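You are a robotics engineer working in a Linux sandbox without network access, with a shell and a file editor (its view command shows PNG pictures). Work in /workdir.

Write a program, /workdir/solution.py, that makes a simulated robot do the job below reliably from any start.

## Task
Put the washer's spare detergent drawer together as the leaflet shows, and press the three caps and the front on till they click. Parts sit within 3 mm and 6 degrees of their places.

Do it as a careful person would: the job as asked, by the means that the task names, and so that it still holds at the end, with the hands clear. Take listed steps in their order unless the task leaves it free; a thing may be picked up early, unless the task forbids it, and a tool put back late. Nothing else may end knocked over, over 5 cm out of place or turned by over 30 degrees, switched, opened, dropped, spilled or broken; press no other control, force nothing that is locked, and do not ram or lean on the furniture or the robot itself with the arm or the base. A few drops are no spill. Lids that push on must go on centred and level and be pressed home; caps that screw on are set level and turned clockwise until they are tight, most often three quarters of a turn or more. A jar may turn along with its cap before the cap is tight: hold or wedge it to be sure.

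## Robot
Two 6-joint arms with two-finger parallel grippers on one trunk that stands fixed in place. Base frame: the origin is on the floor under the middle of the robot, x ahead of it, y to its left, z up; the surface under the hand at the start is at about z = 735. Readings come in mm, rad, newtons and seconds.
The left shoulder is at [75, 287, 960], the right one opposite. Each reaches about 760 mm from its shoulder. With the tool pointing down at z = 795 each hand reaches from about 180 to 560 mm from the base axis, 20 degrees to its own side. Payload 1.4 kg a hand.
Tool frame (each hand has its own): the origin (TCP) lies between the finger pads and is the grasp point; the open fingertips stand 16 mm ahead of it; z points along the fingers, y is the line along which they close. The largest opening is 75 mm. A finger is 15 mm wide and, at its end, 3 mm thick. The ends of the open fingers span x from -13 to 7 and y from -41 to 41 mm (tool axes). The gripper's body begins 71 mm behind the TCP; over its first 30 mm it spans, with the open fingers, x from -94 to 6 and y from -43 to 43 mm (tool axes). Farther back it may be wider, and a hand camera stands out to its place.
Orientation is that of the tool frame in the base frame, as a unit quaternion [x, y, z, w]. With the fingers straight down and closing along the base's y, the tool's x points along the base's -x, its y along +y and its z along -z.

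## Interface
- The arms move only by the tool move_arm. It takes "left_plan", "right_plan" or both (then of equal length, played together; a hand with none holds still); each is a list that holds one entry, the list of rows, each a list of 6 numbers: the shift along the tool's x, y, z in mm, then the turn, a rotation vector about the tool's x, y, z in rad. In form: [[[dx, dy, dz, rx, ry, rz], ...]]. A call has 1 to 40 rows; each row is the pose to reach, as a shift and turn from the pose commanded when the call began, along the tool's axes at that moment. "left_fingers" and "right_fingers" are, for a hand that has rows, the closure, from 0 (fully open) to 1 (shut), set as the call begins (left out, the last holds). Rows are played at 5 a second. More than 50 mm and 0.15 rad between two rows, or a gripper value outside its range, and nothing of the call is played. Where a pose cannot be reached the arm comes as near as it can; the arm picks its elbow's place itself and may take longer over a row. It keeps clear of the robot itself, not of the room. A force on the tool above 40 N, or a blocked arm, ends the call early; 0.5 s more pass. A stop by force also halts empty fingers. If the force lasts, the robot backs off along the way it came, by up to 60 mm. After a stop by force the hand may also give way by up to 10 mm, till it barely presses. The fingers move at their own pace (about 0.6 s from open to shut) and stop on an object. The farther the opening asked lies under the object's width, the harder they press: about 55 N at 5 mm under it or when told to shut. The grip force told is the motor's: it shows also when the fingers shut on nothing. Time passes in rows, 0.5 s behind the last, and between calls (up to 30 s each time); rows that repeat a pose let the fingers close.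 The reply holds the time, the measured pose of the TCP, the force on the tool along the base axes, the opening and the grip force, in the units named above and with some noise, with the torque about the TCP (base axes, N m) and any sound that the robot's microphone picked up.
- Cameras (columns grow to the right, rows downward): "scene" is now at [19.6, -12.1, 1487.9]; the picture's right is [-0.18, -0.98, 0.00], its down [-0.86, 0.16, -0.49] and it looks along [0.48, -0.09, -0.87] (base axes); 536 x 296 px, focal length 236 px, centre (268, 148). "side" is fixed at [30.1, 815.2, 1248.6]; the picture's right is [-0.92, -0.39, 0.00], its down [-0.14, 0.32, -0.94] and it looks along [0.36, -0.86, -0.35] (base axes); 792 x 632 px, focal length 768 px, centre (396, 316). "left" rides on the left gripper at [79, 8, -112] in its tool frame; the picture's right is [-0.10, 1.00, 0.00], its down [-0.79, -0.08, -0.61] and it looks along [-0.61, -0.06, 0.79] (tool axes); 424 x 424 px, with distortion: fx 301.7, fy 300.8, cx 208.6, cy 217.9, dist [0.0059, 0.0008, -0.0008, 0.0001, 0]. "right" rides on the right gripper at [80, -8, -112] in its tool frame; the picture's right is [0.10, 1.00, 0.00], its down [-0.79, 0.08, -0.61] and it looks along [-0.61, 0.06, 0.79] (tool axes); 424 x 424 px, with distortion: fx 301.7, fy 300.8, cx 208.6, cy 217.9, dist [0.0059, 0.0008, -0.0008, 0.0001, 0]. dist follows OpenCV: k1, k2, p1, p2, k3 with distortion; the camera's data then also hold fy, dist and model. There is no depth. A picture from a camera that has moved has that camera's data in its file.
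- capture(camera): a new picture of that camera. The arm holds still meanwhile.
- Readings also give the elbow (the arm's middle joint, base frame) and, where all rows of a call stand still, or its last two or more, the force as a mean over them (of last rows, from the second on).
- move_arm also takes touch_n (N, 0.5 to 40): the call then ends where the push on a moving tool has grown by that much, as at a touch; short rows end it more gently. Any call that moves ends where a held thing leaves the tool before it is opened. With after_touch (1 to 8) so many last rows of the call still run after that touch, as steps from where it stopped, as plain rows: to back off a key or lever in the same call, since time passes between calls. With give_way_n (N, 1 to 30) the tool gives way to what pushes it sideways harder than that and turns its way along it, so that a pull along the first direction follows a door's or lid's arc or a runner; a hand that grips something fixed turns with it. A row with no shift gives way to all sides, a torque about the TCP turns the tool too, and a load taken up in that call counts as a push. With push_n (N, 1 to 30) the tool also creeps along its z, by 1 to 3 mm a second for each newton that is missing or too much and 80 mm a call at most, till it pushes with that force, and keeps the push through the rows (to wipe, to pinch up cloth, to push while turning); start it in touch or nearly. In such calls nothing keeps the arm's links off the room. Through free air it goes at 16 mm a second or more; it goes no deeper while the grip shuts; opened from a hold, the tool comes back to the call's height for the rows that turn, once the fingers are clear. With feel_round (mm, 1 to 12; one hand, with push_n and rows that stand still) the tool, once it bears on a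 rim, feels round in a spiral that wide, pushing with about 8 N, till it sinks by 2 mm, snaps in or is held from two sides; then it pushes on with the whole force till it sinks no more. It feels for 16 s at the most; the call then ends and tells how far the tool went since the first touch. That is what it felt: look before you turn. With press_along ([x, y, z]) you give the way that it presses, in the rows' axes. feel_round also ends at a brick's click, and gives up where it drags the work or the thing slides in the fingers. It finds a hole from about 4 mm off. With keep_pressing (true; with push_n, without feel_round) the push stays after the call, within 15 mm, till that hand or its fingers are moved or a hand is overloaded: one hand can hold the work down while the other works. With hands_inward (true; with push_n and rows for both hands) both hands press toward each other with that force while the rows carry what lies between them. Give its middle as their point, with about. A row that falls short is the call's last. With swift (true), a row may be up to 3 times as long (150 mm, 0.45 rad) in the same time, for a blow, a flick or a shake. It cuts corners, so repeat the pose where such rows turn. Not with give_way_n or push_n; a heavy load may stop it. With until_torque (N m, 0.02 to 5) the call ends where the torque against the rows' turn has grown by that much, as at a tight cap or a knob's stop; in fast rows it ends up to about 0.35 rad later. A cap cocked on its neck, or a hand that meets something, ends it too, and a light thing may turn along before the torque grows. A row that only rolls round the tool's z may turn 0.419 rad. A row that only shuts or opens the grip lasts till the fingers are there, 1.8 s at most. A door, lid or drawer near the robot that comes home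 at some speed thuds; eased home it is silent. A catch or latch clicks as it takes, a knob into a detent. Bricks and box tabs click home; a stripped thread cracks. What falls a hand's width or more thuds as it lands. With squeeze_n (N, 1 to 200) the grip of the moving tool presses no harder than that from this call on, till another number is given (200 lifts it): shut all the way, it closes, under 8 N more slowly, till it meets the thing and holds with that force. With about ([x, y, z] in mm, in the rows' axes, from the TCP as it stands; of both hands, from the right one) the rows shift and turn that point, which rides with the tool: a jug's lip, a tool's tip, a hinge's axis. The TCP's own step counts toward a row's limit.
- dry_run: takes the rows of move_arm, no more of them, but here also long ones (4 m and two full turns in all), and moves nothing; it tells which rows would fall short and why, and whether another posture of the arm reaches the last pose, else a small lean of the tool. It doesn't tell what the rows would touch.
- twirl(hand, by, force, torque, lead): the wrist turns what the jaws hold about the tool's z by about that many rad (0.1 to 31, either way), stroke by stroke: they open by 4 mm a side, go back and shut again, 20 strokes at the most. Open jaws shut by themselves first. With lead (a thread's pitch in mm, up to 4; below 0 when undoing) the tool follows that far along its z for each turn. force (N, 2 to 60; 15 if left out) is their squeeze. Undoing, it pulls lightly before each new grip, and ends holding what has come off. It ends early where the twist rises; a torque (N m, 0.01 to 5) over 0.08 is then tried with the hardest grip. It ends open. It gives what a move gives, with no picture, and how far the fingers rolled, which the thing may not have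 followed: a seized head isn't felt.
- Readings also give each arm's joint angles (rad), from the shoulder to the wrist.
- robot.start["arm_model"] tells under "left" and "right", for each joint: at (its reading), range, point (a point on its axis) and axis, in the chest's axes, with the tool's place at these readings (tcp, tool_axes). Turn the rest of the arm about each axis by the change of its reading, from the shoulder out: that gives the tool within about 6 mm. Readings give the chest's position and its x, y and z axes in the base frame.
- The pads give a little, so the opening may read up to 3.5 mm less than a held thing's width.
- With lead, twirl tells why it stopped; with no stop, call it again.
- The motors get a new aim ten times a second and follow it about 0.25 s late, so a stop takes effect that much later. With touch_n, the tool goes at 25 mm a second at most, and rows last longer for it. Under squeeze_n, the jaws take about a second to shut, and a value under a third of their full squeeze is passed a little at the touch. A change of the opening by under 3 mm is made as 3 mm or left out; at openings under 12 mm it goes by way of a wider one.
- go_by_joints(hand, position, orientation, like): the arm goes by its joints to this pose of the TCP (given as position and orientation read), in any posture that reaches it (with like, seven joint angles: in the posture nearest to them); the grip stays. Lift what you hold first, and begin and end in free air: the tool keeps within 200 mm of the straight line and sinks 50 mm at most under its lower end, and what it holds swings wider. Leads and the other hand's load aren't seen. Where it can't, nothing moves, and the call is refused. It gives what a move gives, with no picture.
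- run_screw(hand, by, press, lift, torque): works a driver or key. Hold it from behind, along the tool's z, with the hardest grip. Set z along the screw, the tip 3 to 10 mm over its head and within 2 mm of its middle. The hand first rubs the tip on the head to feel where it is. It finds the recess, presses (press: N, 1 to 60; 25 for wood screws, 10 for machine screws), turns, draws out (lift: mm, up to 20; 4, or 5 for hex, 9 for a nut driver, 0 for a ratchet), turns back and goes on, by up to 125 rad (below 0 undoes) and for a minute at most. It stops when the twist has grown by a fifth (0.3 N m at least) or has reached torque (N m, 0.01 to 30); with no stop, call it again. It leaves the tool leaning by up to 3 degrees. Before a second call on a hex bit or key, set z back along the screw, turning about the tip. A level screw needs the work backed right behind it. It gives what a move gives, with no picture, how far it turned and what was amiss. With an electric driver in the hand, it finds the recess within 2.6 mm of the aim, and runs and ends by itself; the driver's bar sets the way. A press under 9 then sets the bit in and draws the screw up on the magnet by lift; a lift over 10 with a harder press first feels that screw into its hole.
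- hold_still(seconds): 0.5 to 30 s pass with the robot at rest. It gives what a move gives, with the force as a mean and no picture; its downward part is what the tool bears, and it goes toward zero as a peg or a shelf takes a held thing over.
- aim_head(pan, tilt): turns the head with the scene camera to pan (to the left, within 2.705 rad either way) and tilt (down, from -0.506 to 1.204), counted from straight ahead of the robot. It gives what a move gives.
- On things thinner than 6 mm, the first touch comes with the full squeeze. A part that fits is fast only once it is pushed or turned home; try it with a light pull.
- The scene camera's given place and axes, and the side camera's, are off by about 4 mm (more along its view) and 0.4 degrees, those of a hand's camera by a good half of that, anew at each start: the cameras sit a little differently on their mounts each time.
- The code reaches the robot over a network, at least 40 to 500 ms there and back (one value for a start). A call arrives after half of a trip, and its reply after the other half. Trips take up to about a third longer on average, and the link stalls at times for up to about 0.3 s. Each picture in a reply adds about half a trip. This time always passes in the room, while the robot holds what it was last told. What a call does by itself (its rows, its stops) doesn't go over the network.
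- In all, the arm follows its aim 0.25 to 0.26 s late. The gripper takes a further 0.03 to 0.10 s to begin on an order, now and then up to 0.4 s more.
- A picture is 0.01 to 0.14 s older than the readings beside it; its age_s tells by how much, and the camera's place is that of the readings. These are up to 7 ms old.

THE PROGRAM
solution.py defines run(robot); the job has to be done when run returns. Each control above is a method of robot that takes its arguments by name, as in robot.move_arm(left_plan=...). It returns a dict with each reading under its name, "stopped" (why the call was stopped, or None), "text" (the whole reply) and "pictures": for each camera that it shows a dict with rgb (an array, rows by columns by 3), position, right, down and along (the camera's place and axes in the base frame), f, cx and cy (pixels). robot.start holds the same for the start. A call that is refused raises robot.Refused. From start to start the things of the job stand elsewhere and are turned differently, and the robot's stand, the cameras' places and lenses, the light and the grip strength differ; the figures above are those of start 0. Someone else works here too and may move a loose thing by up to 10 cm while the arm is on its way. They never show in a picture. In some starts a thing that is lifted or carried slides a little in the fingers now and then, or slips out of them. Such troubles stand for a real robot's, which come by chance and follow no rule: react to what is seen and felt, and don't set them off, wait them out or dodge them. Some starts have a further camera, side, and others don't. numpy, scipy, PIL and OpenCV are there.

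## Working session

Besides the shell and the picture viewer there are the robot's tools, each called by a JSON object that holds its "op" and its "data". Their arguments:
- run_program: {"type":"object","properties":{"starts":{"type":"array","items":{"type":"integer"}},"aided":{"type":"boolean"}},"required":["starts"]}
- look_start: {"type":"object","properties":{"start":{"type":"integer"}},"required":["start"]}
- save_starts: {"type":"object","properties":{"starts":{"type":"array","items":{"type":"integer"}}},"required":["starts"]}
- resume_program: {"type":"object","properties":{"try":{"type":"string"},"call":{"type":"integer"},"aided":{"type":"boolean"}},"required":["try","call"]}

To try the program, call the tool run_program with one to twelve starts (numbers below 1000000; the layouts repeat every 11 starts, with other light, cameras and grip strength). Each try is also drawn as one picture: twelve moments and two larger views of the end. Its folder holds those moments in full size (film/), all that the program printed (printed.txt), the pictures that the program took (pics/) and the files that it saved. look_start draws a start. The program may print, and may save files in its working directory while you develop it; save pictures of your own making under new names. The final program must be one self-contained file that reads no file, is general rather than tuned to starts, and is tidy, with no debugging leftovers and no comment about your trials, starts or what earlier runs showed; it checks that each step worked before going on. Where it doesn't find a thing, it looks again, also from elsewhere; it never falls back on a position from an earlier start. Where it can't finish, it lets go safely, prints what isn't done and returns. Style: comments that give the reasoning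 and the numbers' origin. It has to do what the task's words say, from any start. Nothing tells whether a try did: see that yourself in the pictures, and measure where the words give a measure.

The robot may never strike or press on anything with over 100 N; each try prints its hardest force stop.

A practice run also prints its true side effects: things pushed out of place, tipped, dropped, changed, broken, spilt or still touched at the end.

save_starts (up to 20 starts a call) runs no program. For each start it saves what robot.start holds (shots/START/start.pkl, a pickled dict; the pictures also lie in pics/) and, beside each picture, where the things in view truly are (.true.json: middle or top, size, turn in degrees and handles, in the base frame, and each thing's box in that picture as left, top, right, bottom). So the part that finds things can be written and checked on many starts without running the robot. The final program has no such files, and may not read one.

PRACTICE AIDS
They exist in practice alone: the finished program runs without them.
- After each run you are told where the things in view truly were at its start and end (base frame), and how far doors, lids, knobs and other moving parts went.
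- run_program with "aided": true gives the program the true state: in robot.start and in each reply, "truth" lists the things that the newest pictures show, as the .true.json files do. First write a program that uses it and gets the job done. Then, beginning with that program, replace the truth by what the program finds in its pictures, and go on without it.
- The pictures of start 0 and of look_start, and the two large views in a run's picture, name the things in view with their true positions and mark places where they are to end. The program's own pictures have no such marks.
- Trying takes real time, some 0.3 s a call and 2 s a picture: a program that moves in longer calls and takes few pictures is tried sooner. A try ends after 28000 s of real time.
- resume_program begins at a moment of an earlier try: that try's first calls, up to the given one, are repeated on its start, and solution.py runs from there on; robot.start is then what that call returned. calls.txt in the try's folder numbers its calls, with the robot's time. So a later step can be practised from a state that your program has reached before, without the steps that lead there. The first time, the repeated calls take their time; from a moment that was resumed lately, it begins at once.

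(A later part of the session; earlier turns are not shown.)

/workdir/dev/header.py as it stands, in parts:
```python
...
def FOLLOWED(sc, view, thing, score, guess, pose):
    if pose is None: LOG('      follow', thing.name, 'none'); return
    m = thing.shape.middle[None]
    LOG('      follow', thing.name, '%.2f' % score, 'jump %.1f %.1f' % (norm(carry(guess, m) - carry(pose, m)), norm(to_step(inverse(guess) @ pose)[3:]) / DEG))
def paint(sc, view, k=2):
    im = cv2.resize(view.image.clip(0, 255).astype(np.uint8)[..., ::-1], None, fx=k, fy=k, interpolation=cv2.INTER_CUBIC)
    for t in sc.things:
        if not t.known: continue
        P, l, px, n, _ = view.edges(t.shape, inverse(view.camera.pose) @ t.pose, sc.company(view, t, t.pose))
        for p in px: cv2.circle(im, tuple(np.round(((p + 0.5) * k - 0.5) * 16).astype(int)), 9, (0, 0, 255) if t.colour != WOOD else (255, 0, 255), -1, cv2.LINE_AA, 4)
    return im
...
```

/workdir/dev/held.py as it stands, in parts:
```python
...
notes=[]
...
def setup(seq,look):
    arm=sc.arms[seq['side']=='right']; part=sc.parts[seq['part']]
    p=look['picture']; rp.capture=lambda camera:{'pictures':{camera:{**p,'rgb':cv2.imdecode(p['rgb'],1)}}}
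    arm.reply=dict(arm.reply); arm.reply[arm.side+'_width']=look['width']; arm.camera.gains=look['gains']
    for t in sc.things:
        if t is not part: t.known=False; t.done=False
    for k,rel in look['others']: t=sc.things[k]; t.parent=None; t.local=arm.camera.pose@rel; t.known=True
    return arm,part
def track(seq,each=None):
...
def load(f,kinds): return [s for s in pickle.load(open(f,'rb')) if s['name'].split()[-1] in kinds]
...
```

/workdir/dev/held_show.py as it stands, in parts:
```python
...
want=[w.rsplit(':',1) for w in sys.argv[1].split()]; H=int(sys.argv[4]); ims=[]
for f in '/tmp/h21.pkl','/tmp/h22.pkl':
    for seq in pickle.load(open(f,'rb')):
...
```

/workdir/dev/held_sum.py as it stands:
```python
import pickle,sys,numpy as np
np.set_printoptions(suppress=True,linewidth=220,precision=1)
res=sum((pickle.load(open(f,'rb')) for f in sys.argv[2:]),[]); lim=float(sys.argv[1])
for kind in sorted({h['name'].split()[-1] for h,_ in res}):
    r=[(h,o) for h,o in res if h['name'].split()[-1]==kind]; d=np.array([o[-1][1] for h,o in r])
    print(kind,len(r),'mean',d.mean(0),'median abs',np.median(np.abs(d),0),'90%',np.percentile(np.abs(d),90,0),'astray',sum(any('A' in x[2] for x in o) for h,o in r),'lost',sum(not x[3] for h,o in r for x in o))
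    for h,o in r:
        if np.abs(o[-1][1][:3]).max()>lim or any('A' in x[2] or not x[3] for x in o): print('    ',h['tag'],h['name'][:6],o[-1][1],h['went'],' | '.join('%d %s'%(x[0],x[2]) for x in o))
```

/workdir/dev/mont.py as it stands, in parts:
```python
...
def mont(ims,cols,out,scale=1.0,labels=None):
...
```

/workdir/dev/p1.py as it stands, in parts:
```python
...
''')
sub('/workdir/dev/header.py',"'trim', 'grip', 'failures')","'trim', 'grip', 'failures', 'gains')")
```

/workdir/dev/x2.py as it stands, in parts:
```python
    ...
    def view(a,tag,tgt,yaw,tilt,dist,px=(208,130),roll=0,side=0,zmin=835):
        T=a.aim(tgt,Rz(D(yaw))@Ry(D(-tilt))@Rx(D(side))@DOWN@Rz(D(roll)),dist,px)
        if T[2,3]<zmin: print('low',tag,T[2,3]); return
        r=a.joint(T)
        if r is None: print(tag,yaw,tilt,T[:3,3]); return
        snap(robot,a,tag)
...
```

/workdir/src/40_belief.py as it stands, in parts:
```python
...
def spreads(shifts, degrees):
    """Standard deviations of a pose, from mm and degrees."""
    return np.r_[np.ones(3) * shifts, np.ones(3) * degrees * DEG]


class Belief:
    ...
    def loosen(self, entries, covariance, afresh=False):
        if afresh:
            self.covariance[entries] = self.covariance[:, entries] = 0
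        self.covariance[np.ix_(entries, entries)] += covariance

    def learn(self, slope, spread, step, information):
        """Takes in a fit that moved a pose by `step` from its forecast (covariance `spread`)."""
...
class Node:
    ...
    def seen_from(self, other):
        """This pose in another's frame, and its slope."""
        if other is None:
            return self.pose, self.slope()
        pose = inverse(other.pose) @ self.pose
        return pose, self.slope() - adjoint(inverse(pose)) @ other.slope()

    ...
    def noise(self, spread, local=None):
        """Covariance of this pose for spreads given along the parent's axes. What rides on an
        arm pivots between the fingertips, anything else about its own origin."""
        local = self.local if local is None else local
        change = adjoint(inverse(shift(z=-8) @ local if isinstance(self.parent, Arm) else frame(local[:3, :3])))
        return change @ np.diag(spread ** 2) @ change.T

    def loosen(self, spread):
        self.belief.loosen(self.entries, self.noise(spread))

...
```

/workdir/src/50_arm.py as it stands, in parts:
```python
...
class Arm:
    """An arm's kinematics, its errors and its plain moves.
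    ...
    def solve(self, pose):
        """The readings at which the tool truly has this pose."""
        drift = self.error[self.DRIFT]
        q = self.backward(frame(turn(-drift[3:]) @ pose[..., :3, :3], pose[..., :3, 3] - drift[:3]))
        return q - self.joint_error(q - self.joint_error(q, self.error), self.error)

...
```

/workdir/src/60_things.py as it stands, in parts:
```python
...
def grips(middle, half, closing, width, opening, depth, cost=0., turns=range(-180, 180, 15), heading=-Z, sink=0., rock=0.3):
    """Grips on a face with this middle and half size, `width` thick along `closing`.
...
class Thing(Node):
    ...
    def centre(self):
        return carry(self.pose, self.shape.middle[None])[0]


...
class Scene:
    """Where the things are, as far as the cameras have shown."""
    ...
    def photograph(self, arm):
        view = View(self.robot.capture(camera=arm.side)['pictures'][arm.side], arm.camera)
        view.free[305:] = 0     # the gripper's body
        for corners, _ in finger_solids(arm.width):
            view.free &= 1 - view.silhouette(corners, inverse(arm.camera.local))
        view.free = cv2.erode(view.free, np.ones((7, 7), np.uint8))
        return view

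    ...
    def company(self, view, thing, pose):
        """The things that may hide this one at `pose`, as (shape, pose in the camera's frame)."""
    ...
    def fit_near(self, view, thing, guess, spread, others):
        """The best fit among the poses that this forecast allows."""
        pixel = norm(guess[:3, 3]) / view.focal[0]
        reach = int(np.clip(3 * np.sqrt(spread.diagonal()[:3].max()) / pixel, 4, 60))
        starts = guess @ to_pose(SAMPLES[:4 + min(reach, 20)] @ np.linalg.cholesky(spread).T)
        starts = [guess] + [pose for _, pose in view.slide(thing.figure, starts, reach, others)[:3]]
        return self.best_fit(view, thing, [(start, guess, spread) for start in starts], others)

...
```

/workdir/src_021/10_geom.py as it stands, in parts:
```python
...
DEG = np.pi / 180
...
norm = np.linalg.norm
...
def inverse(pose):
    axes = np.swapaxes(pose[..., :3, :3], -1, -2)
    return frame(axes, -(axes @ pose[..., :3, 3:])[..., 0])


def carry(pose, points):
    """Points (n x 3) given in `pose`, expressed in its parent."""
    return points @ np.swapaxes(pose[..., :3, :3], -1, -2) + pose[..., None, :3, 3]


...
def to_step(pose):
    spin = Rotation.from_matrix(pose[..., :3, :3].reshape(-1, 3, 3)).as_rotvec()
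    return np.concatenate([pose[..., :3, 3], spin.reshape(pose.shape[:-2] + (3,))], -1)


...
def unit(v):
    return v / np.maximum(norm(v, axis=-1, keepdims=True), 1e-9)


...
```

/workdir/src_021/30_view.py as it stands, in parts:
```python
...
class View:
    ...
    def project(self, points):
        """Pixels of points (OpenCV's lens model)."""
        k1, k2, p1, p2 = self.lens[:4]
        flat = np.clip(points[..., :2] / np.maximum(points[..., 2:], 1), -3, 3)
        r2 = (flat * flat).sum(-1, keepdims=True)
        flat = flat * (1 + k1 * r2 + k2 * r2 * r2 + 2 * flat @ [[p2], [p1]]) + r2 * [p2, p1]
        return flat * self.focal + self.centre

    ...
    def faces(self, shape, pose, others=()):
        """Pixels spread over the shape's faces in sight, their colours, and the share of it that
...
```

View /workdir/m.png

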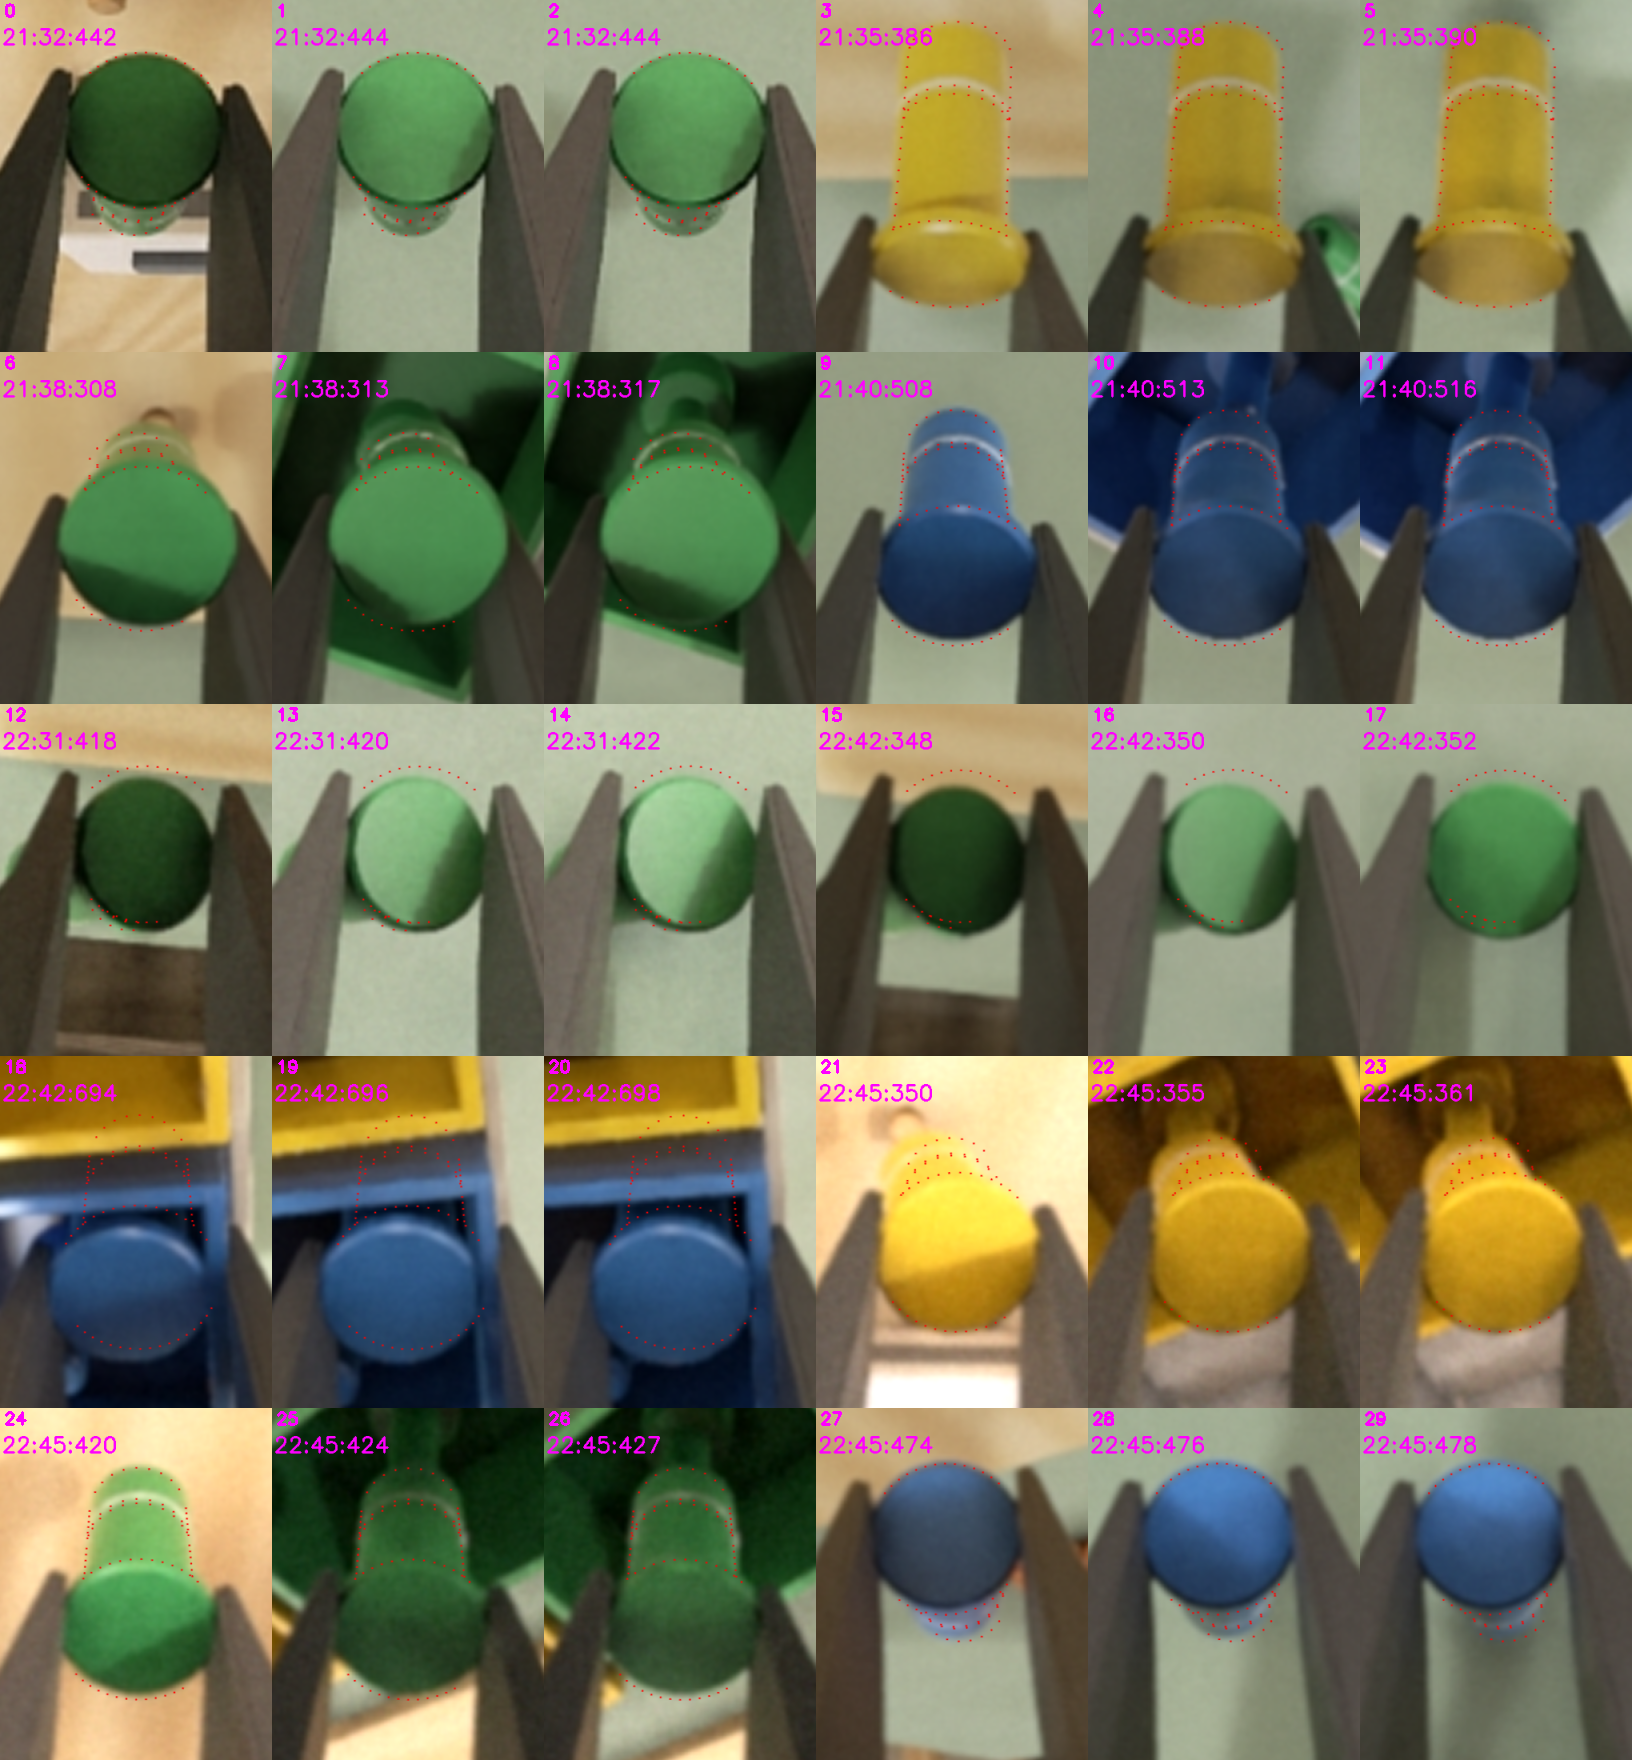

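```bash
cd /workdir && export OMP_NUM_THREADS=1 && cat > /tmp/c.py <<'E'
import sys; sys.path.insert(0,'/workdir/dev')
from held import *
S=load('/tmp/h21.pkl',['cap'])+load('/tmp/h22.pkl',['cap'])
ang=[]
for s in S:
    p=inverse(s['looks'][0]['mount'])@s['local']; ang.append(np.degrees(np.arccos(-unit(p[:3,3]+40*p[:3,2])@p[:3,2])))
print(np.sort(np.round(ang)))
ims=[]
order=np.argsort(np.abs(np.array(ang)-88))[:8]
for n in order:
    seq=S[n]; out=track(seq); look=seq['looks'][-1]; arm,part=setup(seq,look)
    for t in sc.things:
        if t is not part: t.known=False
    v=sc.photograph(arm); k=7
    for draw in 0,1:
        part.known=draw; im=paint(sc,v,k); c=(v.project(carry(inverse(arm.camera.pose),part.centre[None]))[0]*k).astype(int)+600; im=np.pad(im,((600,600),(600,600),(0,0)))
        ims.append(im[c[1]-370:c[1]+420,c[0]-230:c[0]+230].copy()); cv2.putText(ims[-1],'%d'%ang[n],(2,55),0,0.9,(255,0,255),2)
mont(ims[:8],4,'/workdir/m.png',1)
E
python3 /tmp/c.py
```

```text
[ 11.  11.  11.  11.  11.  11.  11.  11.  12.  12.  12.  12.  12.  12.  12.  12.  12.  12.  12.  12.  12.  12.  12.  12.  13.  13.  13.  13.  13.  13.  14.  15.  17.  17.  18.  18.  18.  18.  18.
  18.  19.  19.  19.  19.  19.  19.  20.  20.  33.  33.  33.  33.  33.  33.  33.  33.  33.  33.  33.  33.  33.  33.  33.  34.  34.  34.  34.  34.  34.  34.  34.  34.  34.  34.  34.  34.  34.  34.
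  34.  34.  34.  34.  34.  34.  34.  34.  34.  34.  34.  34.  34.  34.  34.  34.  34.  34.  34.  34.  35.  35.  35.  35.  35.  35.  35.  35.  36.  57.  57.  63.  63.  64.  64.  82.  82.  95.  95.
 100. 100. 100. 101. 101. 124. 125. 138. 139.]
```

View /workdir/m.png

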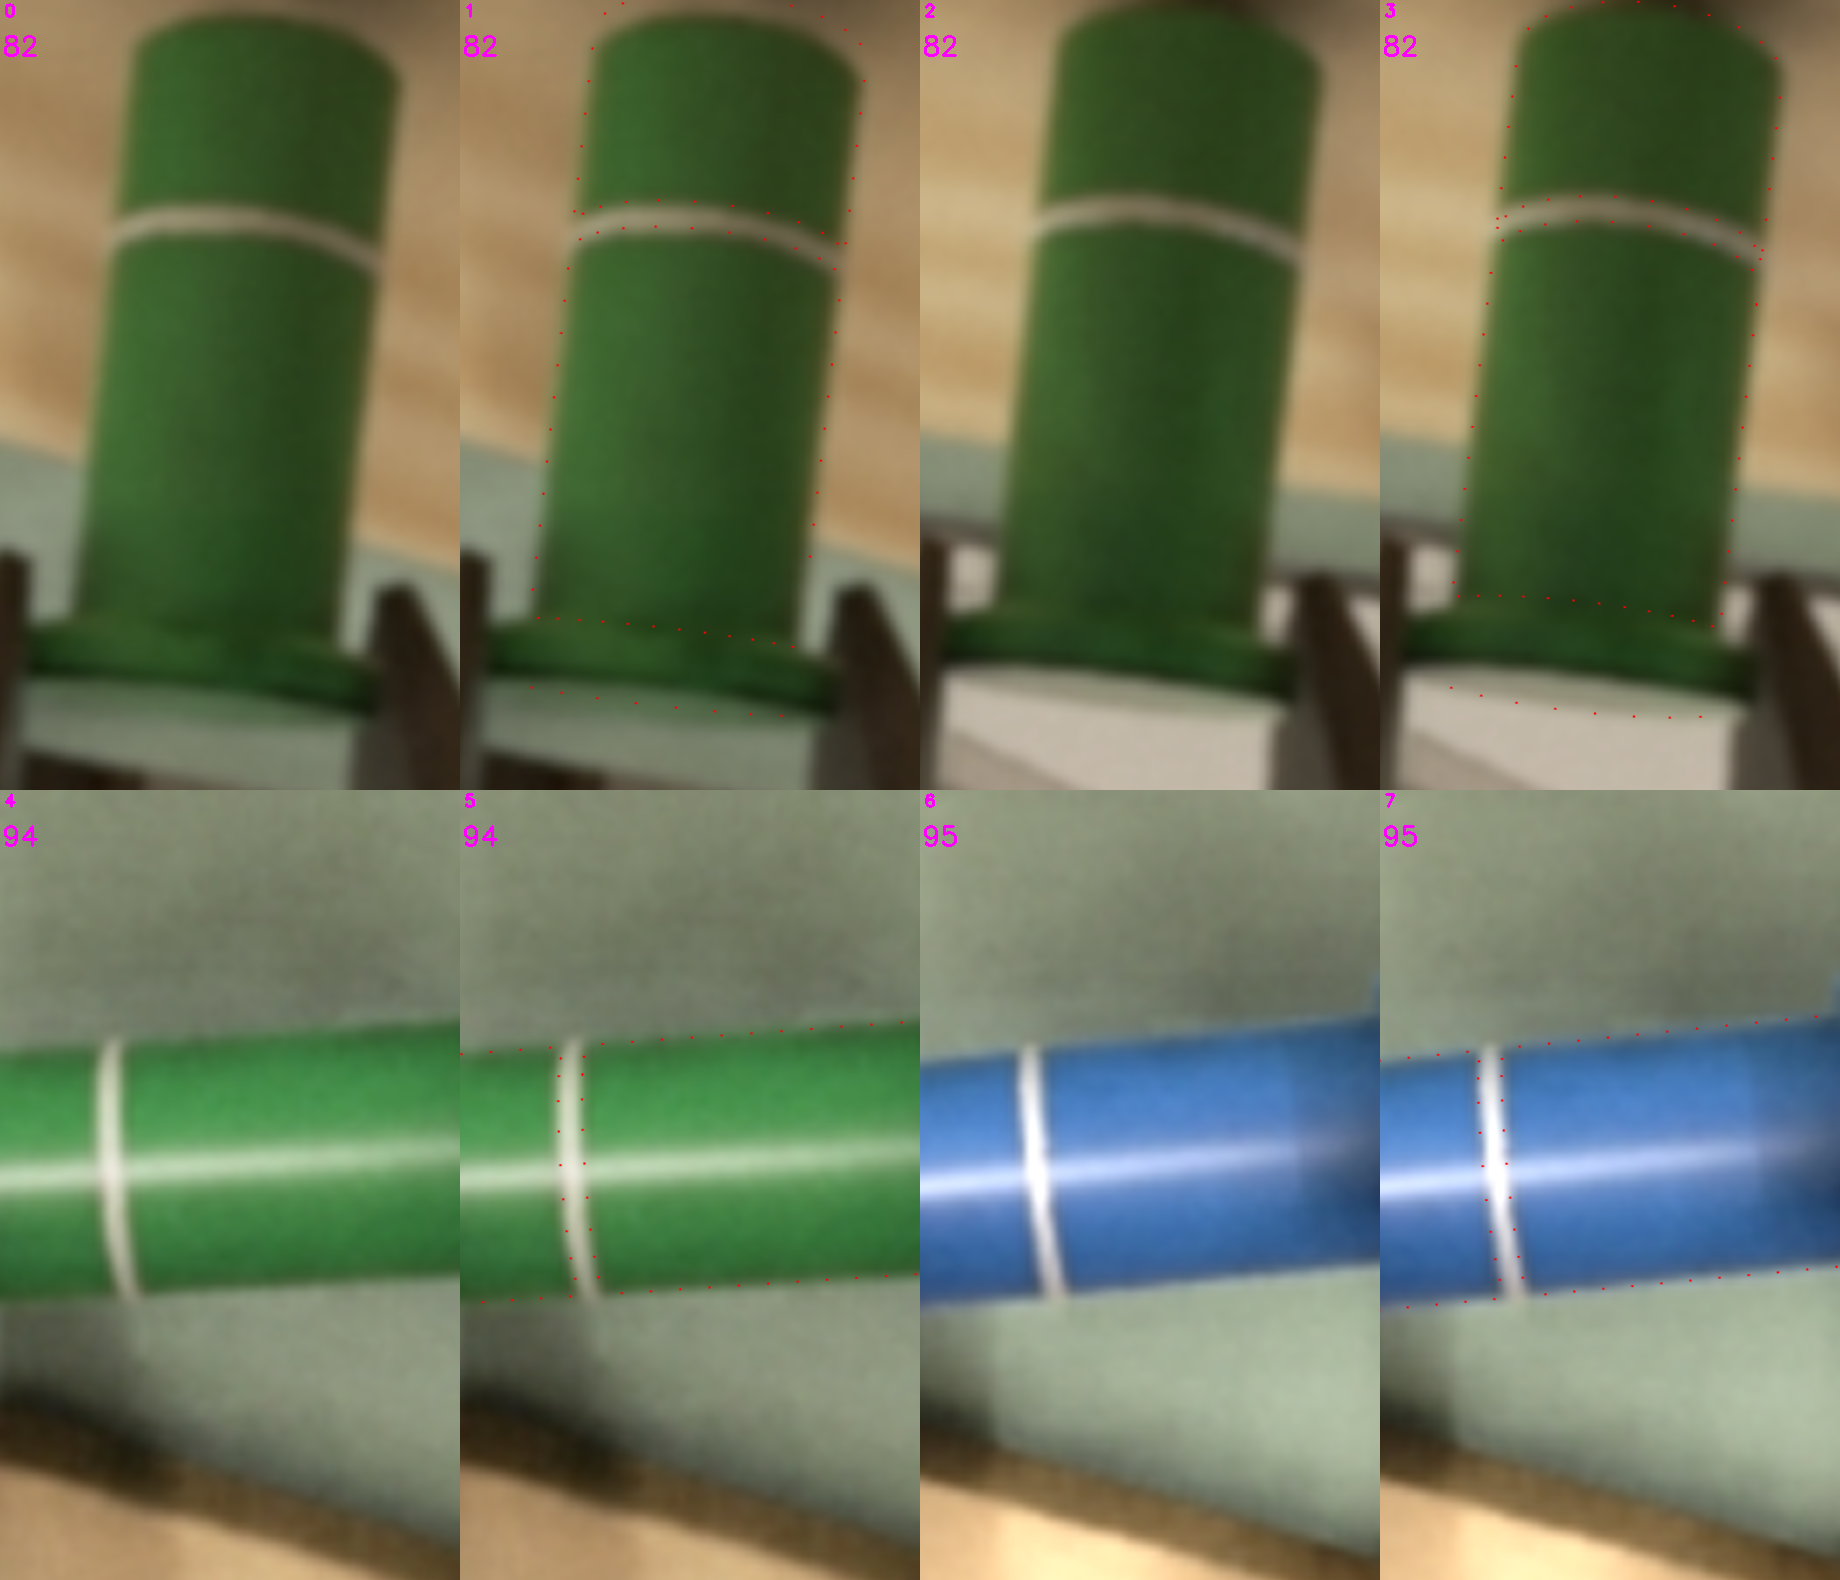

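```bash
cd /workdir && export OMP_NUM_THREADS=1 && cat > /tmp/p1.py <<'E'
import os
P=dict(worth=0.3,creep=0.05,gain=0.1,ray=0.,ax=0.5,az=4.,ap=8.,rp=3.,rz=1.,rx=0.5); P.update(eval('dict(%s)'%os.environ.get('P','')))
def follow(self, view, thing, least=0.35):
    guess, slope = thing.seen_from(view.camera)
    others = self.company(view, thing, thing.pose)
    if view.faces(thing.figure, guess, others)[2] < 0.2: return None
    middle = carry(guess, thing.figure.middle[None])[0]
    pixel = norm(middle) / view.focal[0]
    ray = middle @ guess[:3, :3] * P['ray'] * pixel / np.median(thing.figure.half)
    spread = slope @ self.belief.covariance @ slope.T + block_diag(EYE * (0.15 * pixel) ** 2 + np.outer(ray, ray), EYE * (0.05 * DEG) ** 2)
    score, pose, information = self.fit_near(view, thing, guess, spread, others)
    lib3.FOLLOWED(self, view, thing, score, guess, pose)
    arm=thing.parent
    astray = spreads((P['ax'],0.1,P['az']),(2*thing.grips[arm.grip].rock,P['ap'],0.3))
    wider = spread + thing.noise(astray)
    fit = self.fit_near(view, thing, guess, wider, others)
    notes.append('(%+.2f)'%(fit[0]-score))
    if fit[0] > max(least, score + P['gain']):
        thing.loosen(astray); spread, (score, pose, information) = wider, fit; notes.append('A')
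    if score > least:
        hold=np.linalg.inv(spread); step=to_step(inverse(guess) @ pose); w=P['worth']
        step=w*np.linalg.solve(w*information+hold,(information+hold)@step)
        self.belief.learn(slope, spread, step, w*information)
    return bool(score > least)
Scene.follow=follow
Arm.slippage=property(lambda s: 5*P['creep']*spreads((0.6,0.1,2.2),(s.held.grips[s.grip].rock,5,0.2)))
ROCK=lambda arm,part,grip: part.loosen(spreads((P['rx'],0.1,P['rz']),(5,P['rp'],0.2)))
E
cat >> dev/held_sum.py <<'E'
    d=np.array([o[-1][1]-o[0][1] for h,o in r if len(o)>1]); print('   last-first: median',np.median(np.abs(d),0),'90%',np.percentile(np.abs(d),90,0))
    g=[(o[-1][1],h['went']) for h,o in r if h['went'] is not None]
    print('   final grips',len(g),'mean',np.mean([x for x,_ in g],0),'sd',np.std([x for x,_ in g],0)) if g else 0
E
cat > /tmp/hv.sh <<'E'
cd /workdir; export OMP_NUM_THREADS=1 P="$1"
python3 dev/held.py /tmp/h21.pkl $2 /tmp/r1.pkl /tmp/p1.py & python3 dev/held.py /tmp/h22.pkl $2 /tmp/r2.pkl /tmp/p1.py; wait; python3 dev/held_sum.py ${3:-4} /tmp/r1.pkl /tmp/r2.pkl | cut -c1-200
E
time bash /tmp/hv.sh "" cap,front,insert,divider,shell
```

```text
cap 126 mean [-0.3 -0.2  0.7  0.3  0.5  0. ] median abs [0.5 0.9 0.9 1.4 0.9 0. ] 90% [1.5 2.5 2.  4.  2.3 0.1] astray 16 lost 1
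     21:31 yellow [ 0.7  4.5  0.6 -6.8  2.3 -0. ] 19.6 280 0.57 (+0.00) | 283 0.63 (+0.07) | 286 0.71 (+0.02)
     21:31 yellow [-1.   4.1  2.  -6.4 -0.9 -0. ] 23.6 601 0.78 (+0.03) | 603 0.73 (-0.01) | 606 0.72 (-0.02)
     21:32 blue c [ 0.4 -1.2  0.8  2.2  1.5  0. ] None 374 0.30 (+0.01) | 376 0.84 (-0.02) | 378 0.87 (+0.01)
     21:32 green  [ 1.3 -1.8  1.1  3.5  3.1 -0. ] None 461 0.88 (+0.00) | 463 0.95 (-0.00) | 465 0.82 (+0.13) A
     21:34 yellow [ 1.4 -2.4  0.8  3.9  4.4 -0. ] 23.6 324 0.64 (+0.00) | 326 0.63 (+0.01) | 329 0.60 (+0.01) | 332 0.62 (+0.00) | 334 0.47 (+0.13) A
     21:35 green  [ 0.3 -0.3  0.1  0.5  2.1  0. ] None 465 0.82 (-0.02) | 467 0.91 (+0.04) | 469 0.81 (+0.16) A
     21:36 green  [ 0.9  1.5  1.5 -3.   2.2 -0. ] None 413 0.77 (+0.11) A | 415 0.94 (+0.00) | 417 0.95 (+0.00)
     21:41 green  [-1.1  5.4 -0.  -8.3  0.2 -0. ] -5.2 462 0.76 (+0.01) | 464 0.80 (+0.00) | 467 0.75 (-0.01)
     22:31 yellow [-0.5  4.1  1.4 -6.4 -0.7  0. ] 2.5 302 0.61 (+0.01) | 304 0.73 (-0.00) | 307 0.67 (-0.01)
     22:31 green  [ 0.5 -9.7 -0.5 19.2  4.4  0.2] None 418 0.69 (-0.14) | 420 0.59 (+0.22) A | 422 0.78 (+0.08)
     22:34 green  [ 0.6 -2.4  0.   4.7  1.3  0. ] None 416 0.87 (-0.04) | 418 0.73 (+0.13) A | 420 0.74 (+0.10)
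     22:35 green  [-1.3 -0.1 -1.   0.3 -0.1  0. ] None 401 0.82 (-0.02) | 403 0.88 (+0.05) | 405 0.83 (+0.15) A
     22:42 green  [  2.6 -10.   -1.4  19.5   7.   -0.6] None 348 0.48 (+0.18) A | 350 0.80 (+0.08) | 352 0.72 (+0.20) A
     22:42 green  [-0.7 -1.  -0.5  2.2  1.5  0. ] None 388 0.72 (+0.16) A | 390 0.93 (+0.02) | 392 0.86 (-0.00)
     22:42 blue c [ 0.7 -0.3  0.9  0.7  2.2 -0. ] None 458 0.52 (-0.01) | 460 0.79 (+0.16) A | 462 0.89 (+0.03)
     22:42 blue c [-29.1 -13.3  -4.8  18.  -37.5   0.6] None 694 0.29 (+0.18) A | 696 0.58 (+0.23) A | 698 0.78 (+0.04)
     22:43 blue c [ 0.6  0.4  0.9 -0.6  3.   0. ] None 367 0.35 (-0.01) | 369 0.76 (+0.17) A | 371 0.94 (+0.00)
     22:43 green  [ 1.7  1.6  1.6 -3.2  2.   0. ] None 435 0.77 (+0.01) | 437 0.73 (+0.15) A | 439 0.85 (+0.01)
     22:44 green  [ 0.7  1.5  0.8 -3.   1.7  0. ] None 434 0.94 (+0.00) | 437 0.89 (+0.02) | 439 0.83 (+0.12) A
     22:45 green  [-2.2 -0.8 -1.7  1.5 -1.7  0. ] None 401 0.85 (+0.00) | 403 0.76 (+0.11) A | 405 0.75 (+0.12) A
     22:45 blue c [ 3.2 -0.9  5.7  1.8  8.  -0. ] None 474 0.73 (+0.12) A | 476 0.94 (-0.11) | 478 0.94 (-0.00)
   last-first: median [0.3 0.1 0.5 0.2 0.3 0. ] 90% [0.8 0.5 1.2 0.9 1.4 0.1]
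   final grips 71 mean [-0.2  0.2  1.1 -0.3  0.8 -0. ] sd [0.9 1.7 0.8 2.6 1.2 0. ]
divider 45 mean [-0.1  0.   0.1 -0.   0.1 -0. ] median abs [0.6 0.1 0.2 0.1 0.4 0.1] 90% [1.6 0.2 0.6 0.2 1.9 0.2] astray 3 lost 0
     21:32 first  [-2.  -0.2  4.2  0.2 -2.7  0.1] 32.8 48 0.90 (+0.00) | 50 0.71 (+0.10) A | 53 0.82 (-0.00) | 56 0.79 (+0.01) | 59 0.80 (-0.00)
     21:40 second [-3.   0.3  3.1 -0.3 -3.5 -0. ] 27.4 49 0.79 (+0.01) | 51 0.52 (+0.12) A | 54 0.65 (+0.00) | 57 0.65 (+0.00) | 59 0.71 (+0.00)
     21:40 first  [-1.6  0.1  2.8  0.  -3.  -0.1] 30.0 84 0.75 (-0.01) | 86 0.59 (+0.14) A | 88 0.70 (+0.00) | 91 0.70 (+0.00) | 94 0.71 (+0.00)
   last-first: median [0.1 0.  0.1 0.  0.2 0. ] 90% [0.7 0.1 0.2 0.1 0.9 0.1]
   final grips 45 mean [-0.1  0.   0.1 -0.   0.1 -0. ] sd [1.1 0.1 0.9 0.1 1.1 0.1]
front 57 mean [-0.5  0.   1.2 -0.1  0.2 -0.2] median abs [0.9 0.5 1.1 0.6 0.4 0.5] 90% [2.1 1.6 3.8 1.6 2.5 1.2] astray 7 lost 2
     21:31 front [ 4.4  0.3  2.8  0.1  4.8 -1.3] None 659 0.35 (+0.00) | 661 0.66 (+0.03) | 663 0.64 (+0.01)
     21:32 front [ 0.8  0.7  4.9 -0.9 -0.4 -1.2] None 558 0.60 (+0.01) | 560 0.40 (+0.16) A | 562 0.61 (+0.01)
     21:34 front [ 1.4  0.4  3.6 -0.5  3.4 -0. ] None 610 0.58 (+0.01) | 612 0.53 (+0.11) A | 614 0.66 (+0.02)
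     21:35 front [-0.7 -0.1  1.  -1.3  0.2  0.2] None 591 0.34 (+0.05) | 593 0.56 (+0.02) | 595 0.59 (+0.00)
     21:37 front [-3.   0.6  4.7 -0.1 -1.5 -0. ] 26.8 566 0.55 (+0.01) | 568 0.54 (-0.13) | 570 0.56 (-0.14) | 573 0.57 (-0.16) | 576 0.56 (-0.15)
     22:31 front [ 2.6  0.3  3.7 -0.1  4.6 -0.6] None 484 0.43 (+0.01) | 486 0.54 (+0.16) A | 488 0.68 (+0.01)
     22:37 front [-3.1 -0.4  4.4  0.8 -1.8 -0.6] 32.1 558 0.59 (+0.02) | 560 0.56 (-0.16) | 563 0.56 (-0.16) | 565 0.56 (-0.16)
     22:43 front [ 0.8  0.2  1.8 -0.6  2.6  1.5] None 541 0.46 (+0.02) | 543 0.54 (+0.14) A | 545 0.62 (+0.01)
     22:44 front [-4.8  0.8  2.8 -0.6 -4.2 -0.8] None 536 0.67 (+0.00) | 538 0.44 (+0.15) A | 540 0.55 (+0.05)
     22:45 front [ 0.9  0.1  4.3 -0.7  3.2  0.8] None 547 0.57 (+0.02) | 549 0.58 (+0.10) A | 551 0.67 (+0.01)
     22:47 front [ 1.4 -0.7  9.2  1.   1.6 -0.1] -6.1 704 0.46 (+0.18) A | 706 0.63 (-0.00) | 709 0.65 (-0.00) | 712 0.64 (-0.00) | 714 0.62 (-0.00)
   last-first: median [0.3 0.2 0.5 0.2 0.3 0.1] 90% [2.6 0.5 2.6 0.6 2.3 0.3]
   final grips 24 mean [-0.9 -0.5  1.3  0.5 -0.1 -0.1] sd [1.2 0.7 2.3 0.8 0.9 0.4]
insert 97 mean [-0.3 -0.   0.5  0.1 -0.1 -0. ] median abs [0.7 0.1 0.6 0.2 0.2 0.1] 90% [1.6 0.3 3.  0.4 0.6 0.3] astray 5 lost 1
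     21:38 blue i [-2.   0.2  6.4 -0.2 -4.2  0.1] 24.5 181 0.78 (+0.01) | 183 0.18 (+0.43) A | 186 0.62 (+0.02) | 188 0.68 (+0.00)
     21:38 green  [-1.1  0.1  5.1 -0.2 -2.1 -0. ] 24.8 254 0.68 (+0.06) | 256 0.64 (+0.00) | 258 0.59 (+0.00)
     21:39 blue i [-2.1 -0.1  7.8 -0.  -3.7  0.1] None 114 0.75 (+0.00) | 116 0.20 (+0.53) A | 118 0.72 (+0.01)
     21:39 blue i [-1.5  0.   4.1 -0.  -1.4  0. ] 25.0 133 0.74 (+0.00) | 135 0.43 (+0.40) A | 138 0.81 (+0.00) | 141 0.82 (-0.00) | 144 0.82 (-0.00)
     21:39 yellow [ 0.6 -0.3  3.5  0.3 -1.7  0.1] None 195 0.79 (+0.00) | 197 0.39 (+0.41) A | 199 0.81 (+0.00)
     21:40 yellow [-1.3  0.1  5.8  0.  -2.4  0.1] 24.3 133 0.73 (-0.00) | 135 0.04 (+0.55) A | 138 0.65 (+0.00) | 140 0.61 (+0.00)
     22:43 blue i [-4.1 -0.3  3.   0.4  0.3  0.2] None 240 0.79 (+0.05) | 242 0.87 (+0.00) | 244 0.84 (+0.02)
     22:44 green  [ 0.2 -0.1 -0.8  0.1  0.2 -0.2] 23.2 193 0.76 (+0.00) | 195 0.45 (+0.01) | 198 0.33 (+0.00) | 200 0.49 (+0.01) | 203 0.38 (+0.00) | 205 0.45 (+0.00)
   last-first: median [0.2 0.  0.2 0.1 0.2 0.1] 90% [0.4 0.1 0.5 0.2 0.4 0.2]
   final grips 66 mean [-0.2 -0.1  0.6  0.1 -0.1 -0. ] sd [0.8 0.2 1.3 0.2 0.7 0.2]
shell 23 mean [-0.2  0.   0.3 -0.  -0.1  0.1] median abs [0.6 0.1 0.3 0.1 0.1 0.1] 90% [1.4 0.2 1.  0.2 0.2 0.2] astray 1 lost 0
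     21:40 shell [ 0.6 -0.   6.5  0.   0.1  0.2] None 25 0.73 (+0.00) | 27 0.19 (+0.48) A | 29 0.68 (+0.00)
   last-first: median [0.1 0.  0.1 0.  0.1 0. ] 90% [0.2 0.1 0.2 0.1 0.1 0.1]
real	2m26.609s
user	4m35.695s
sys	0m11.809s
```

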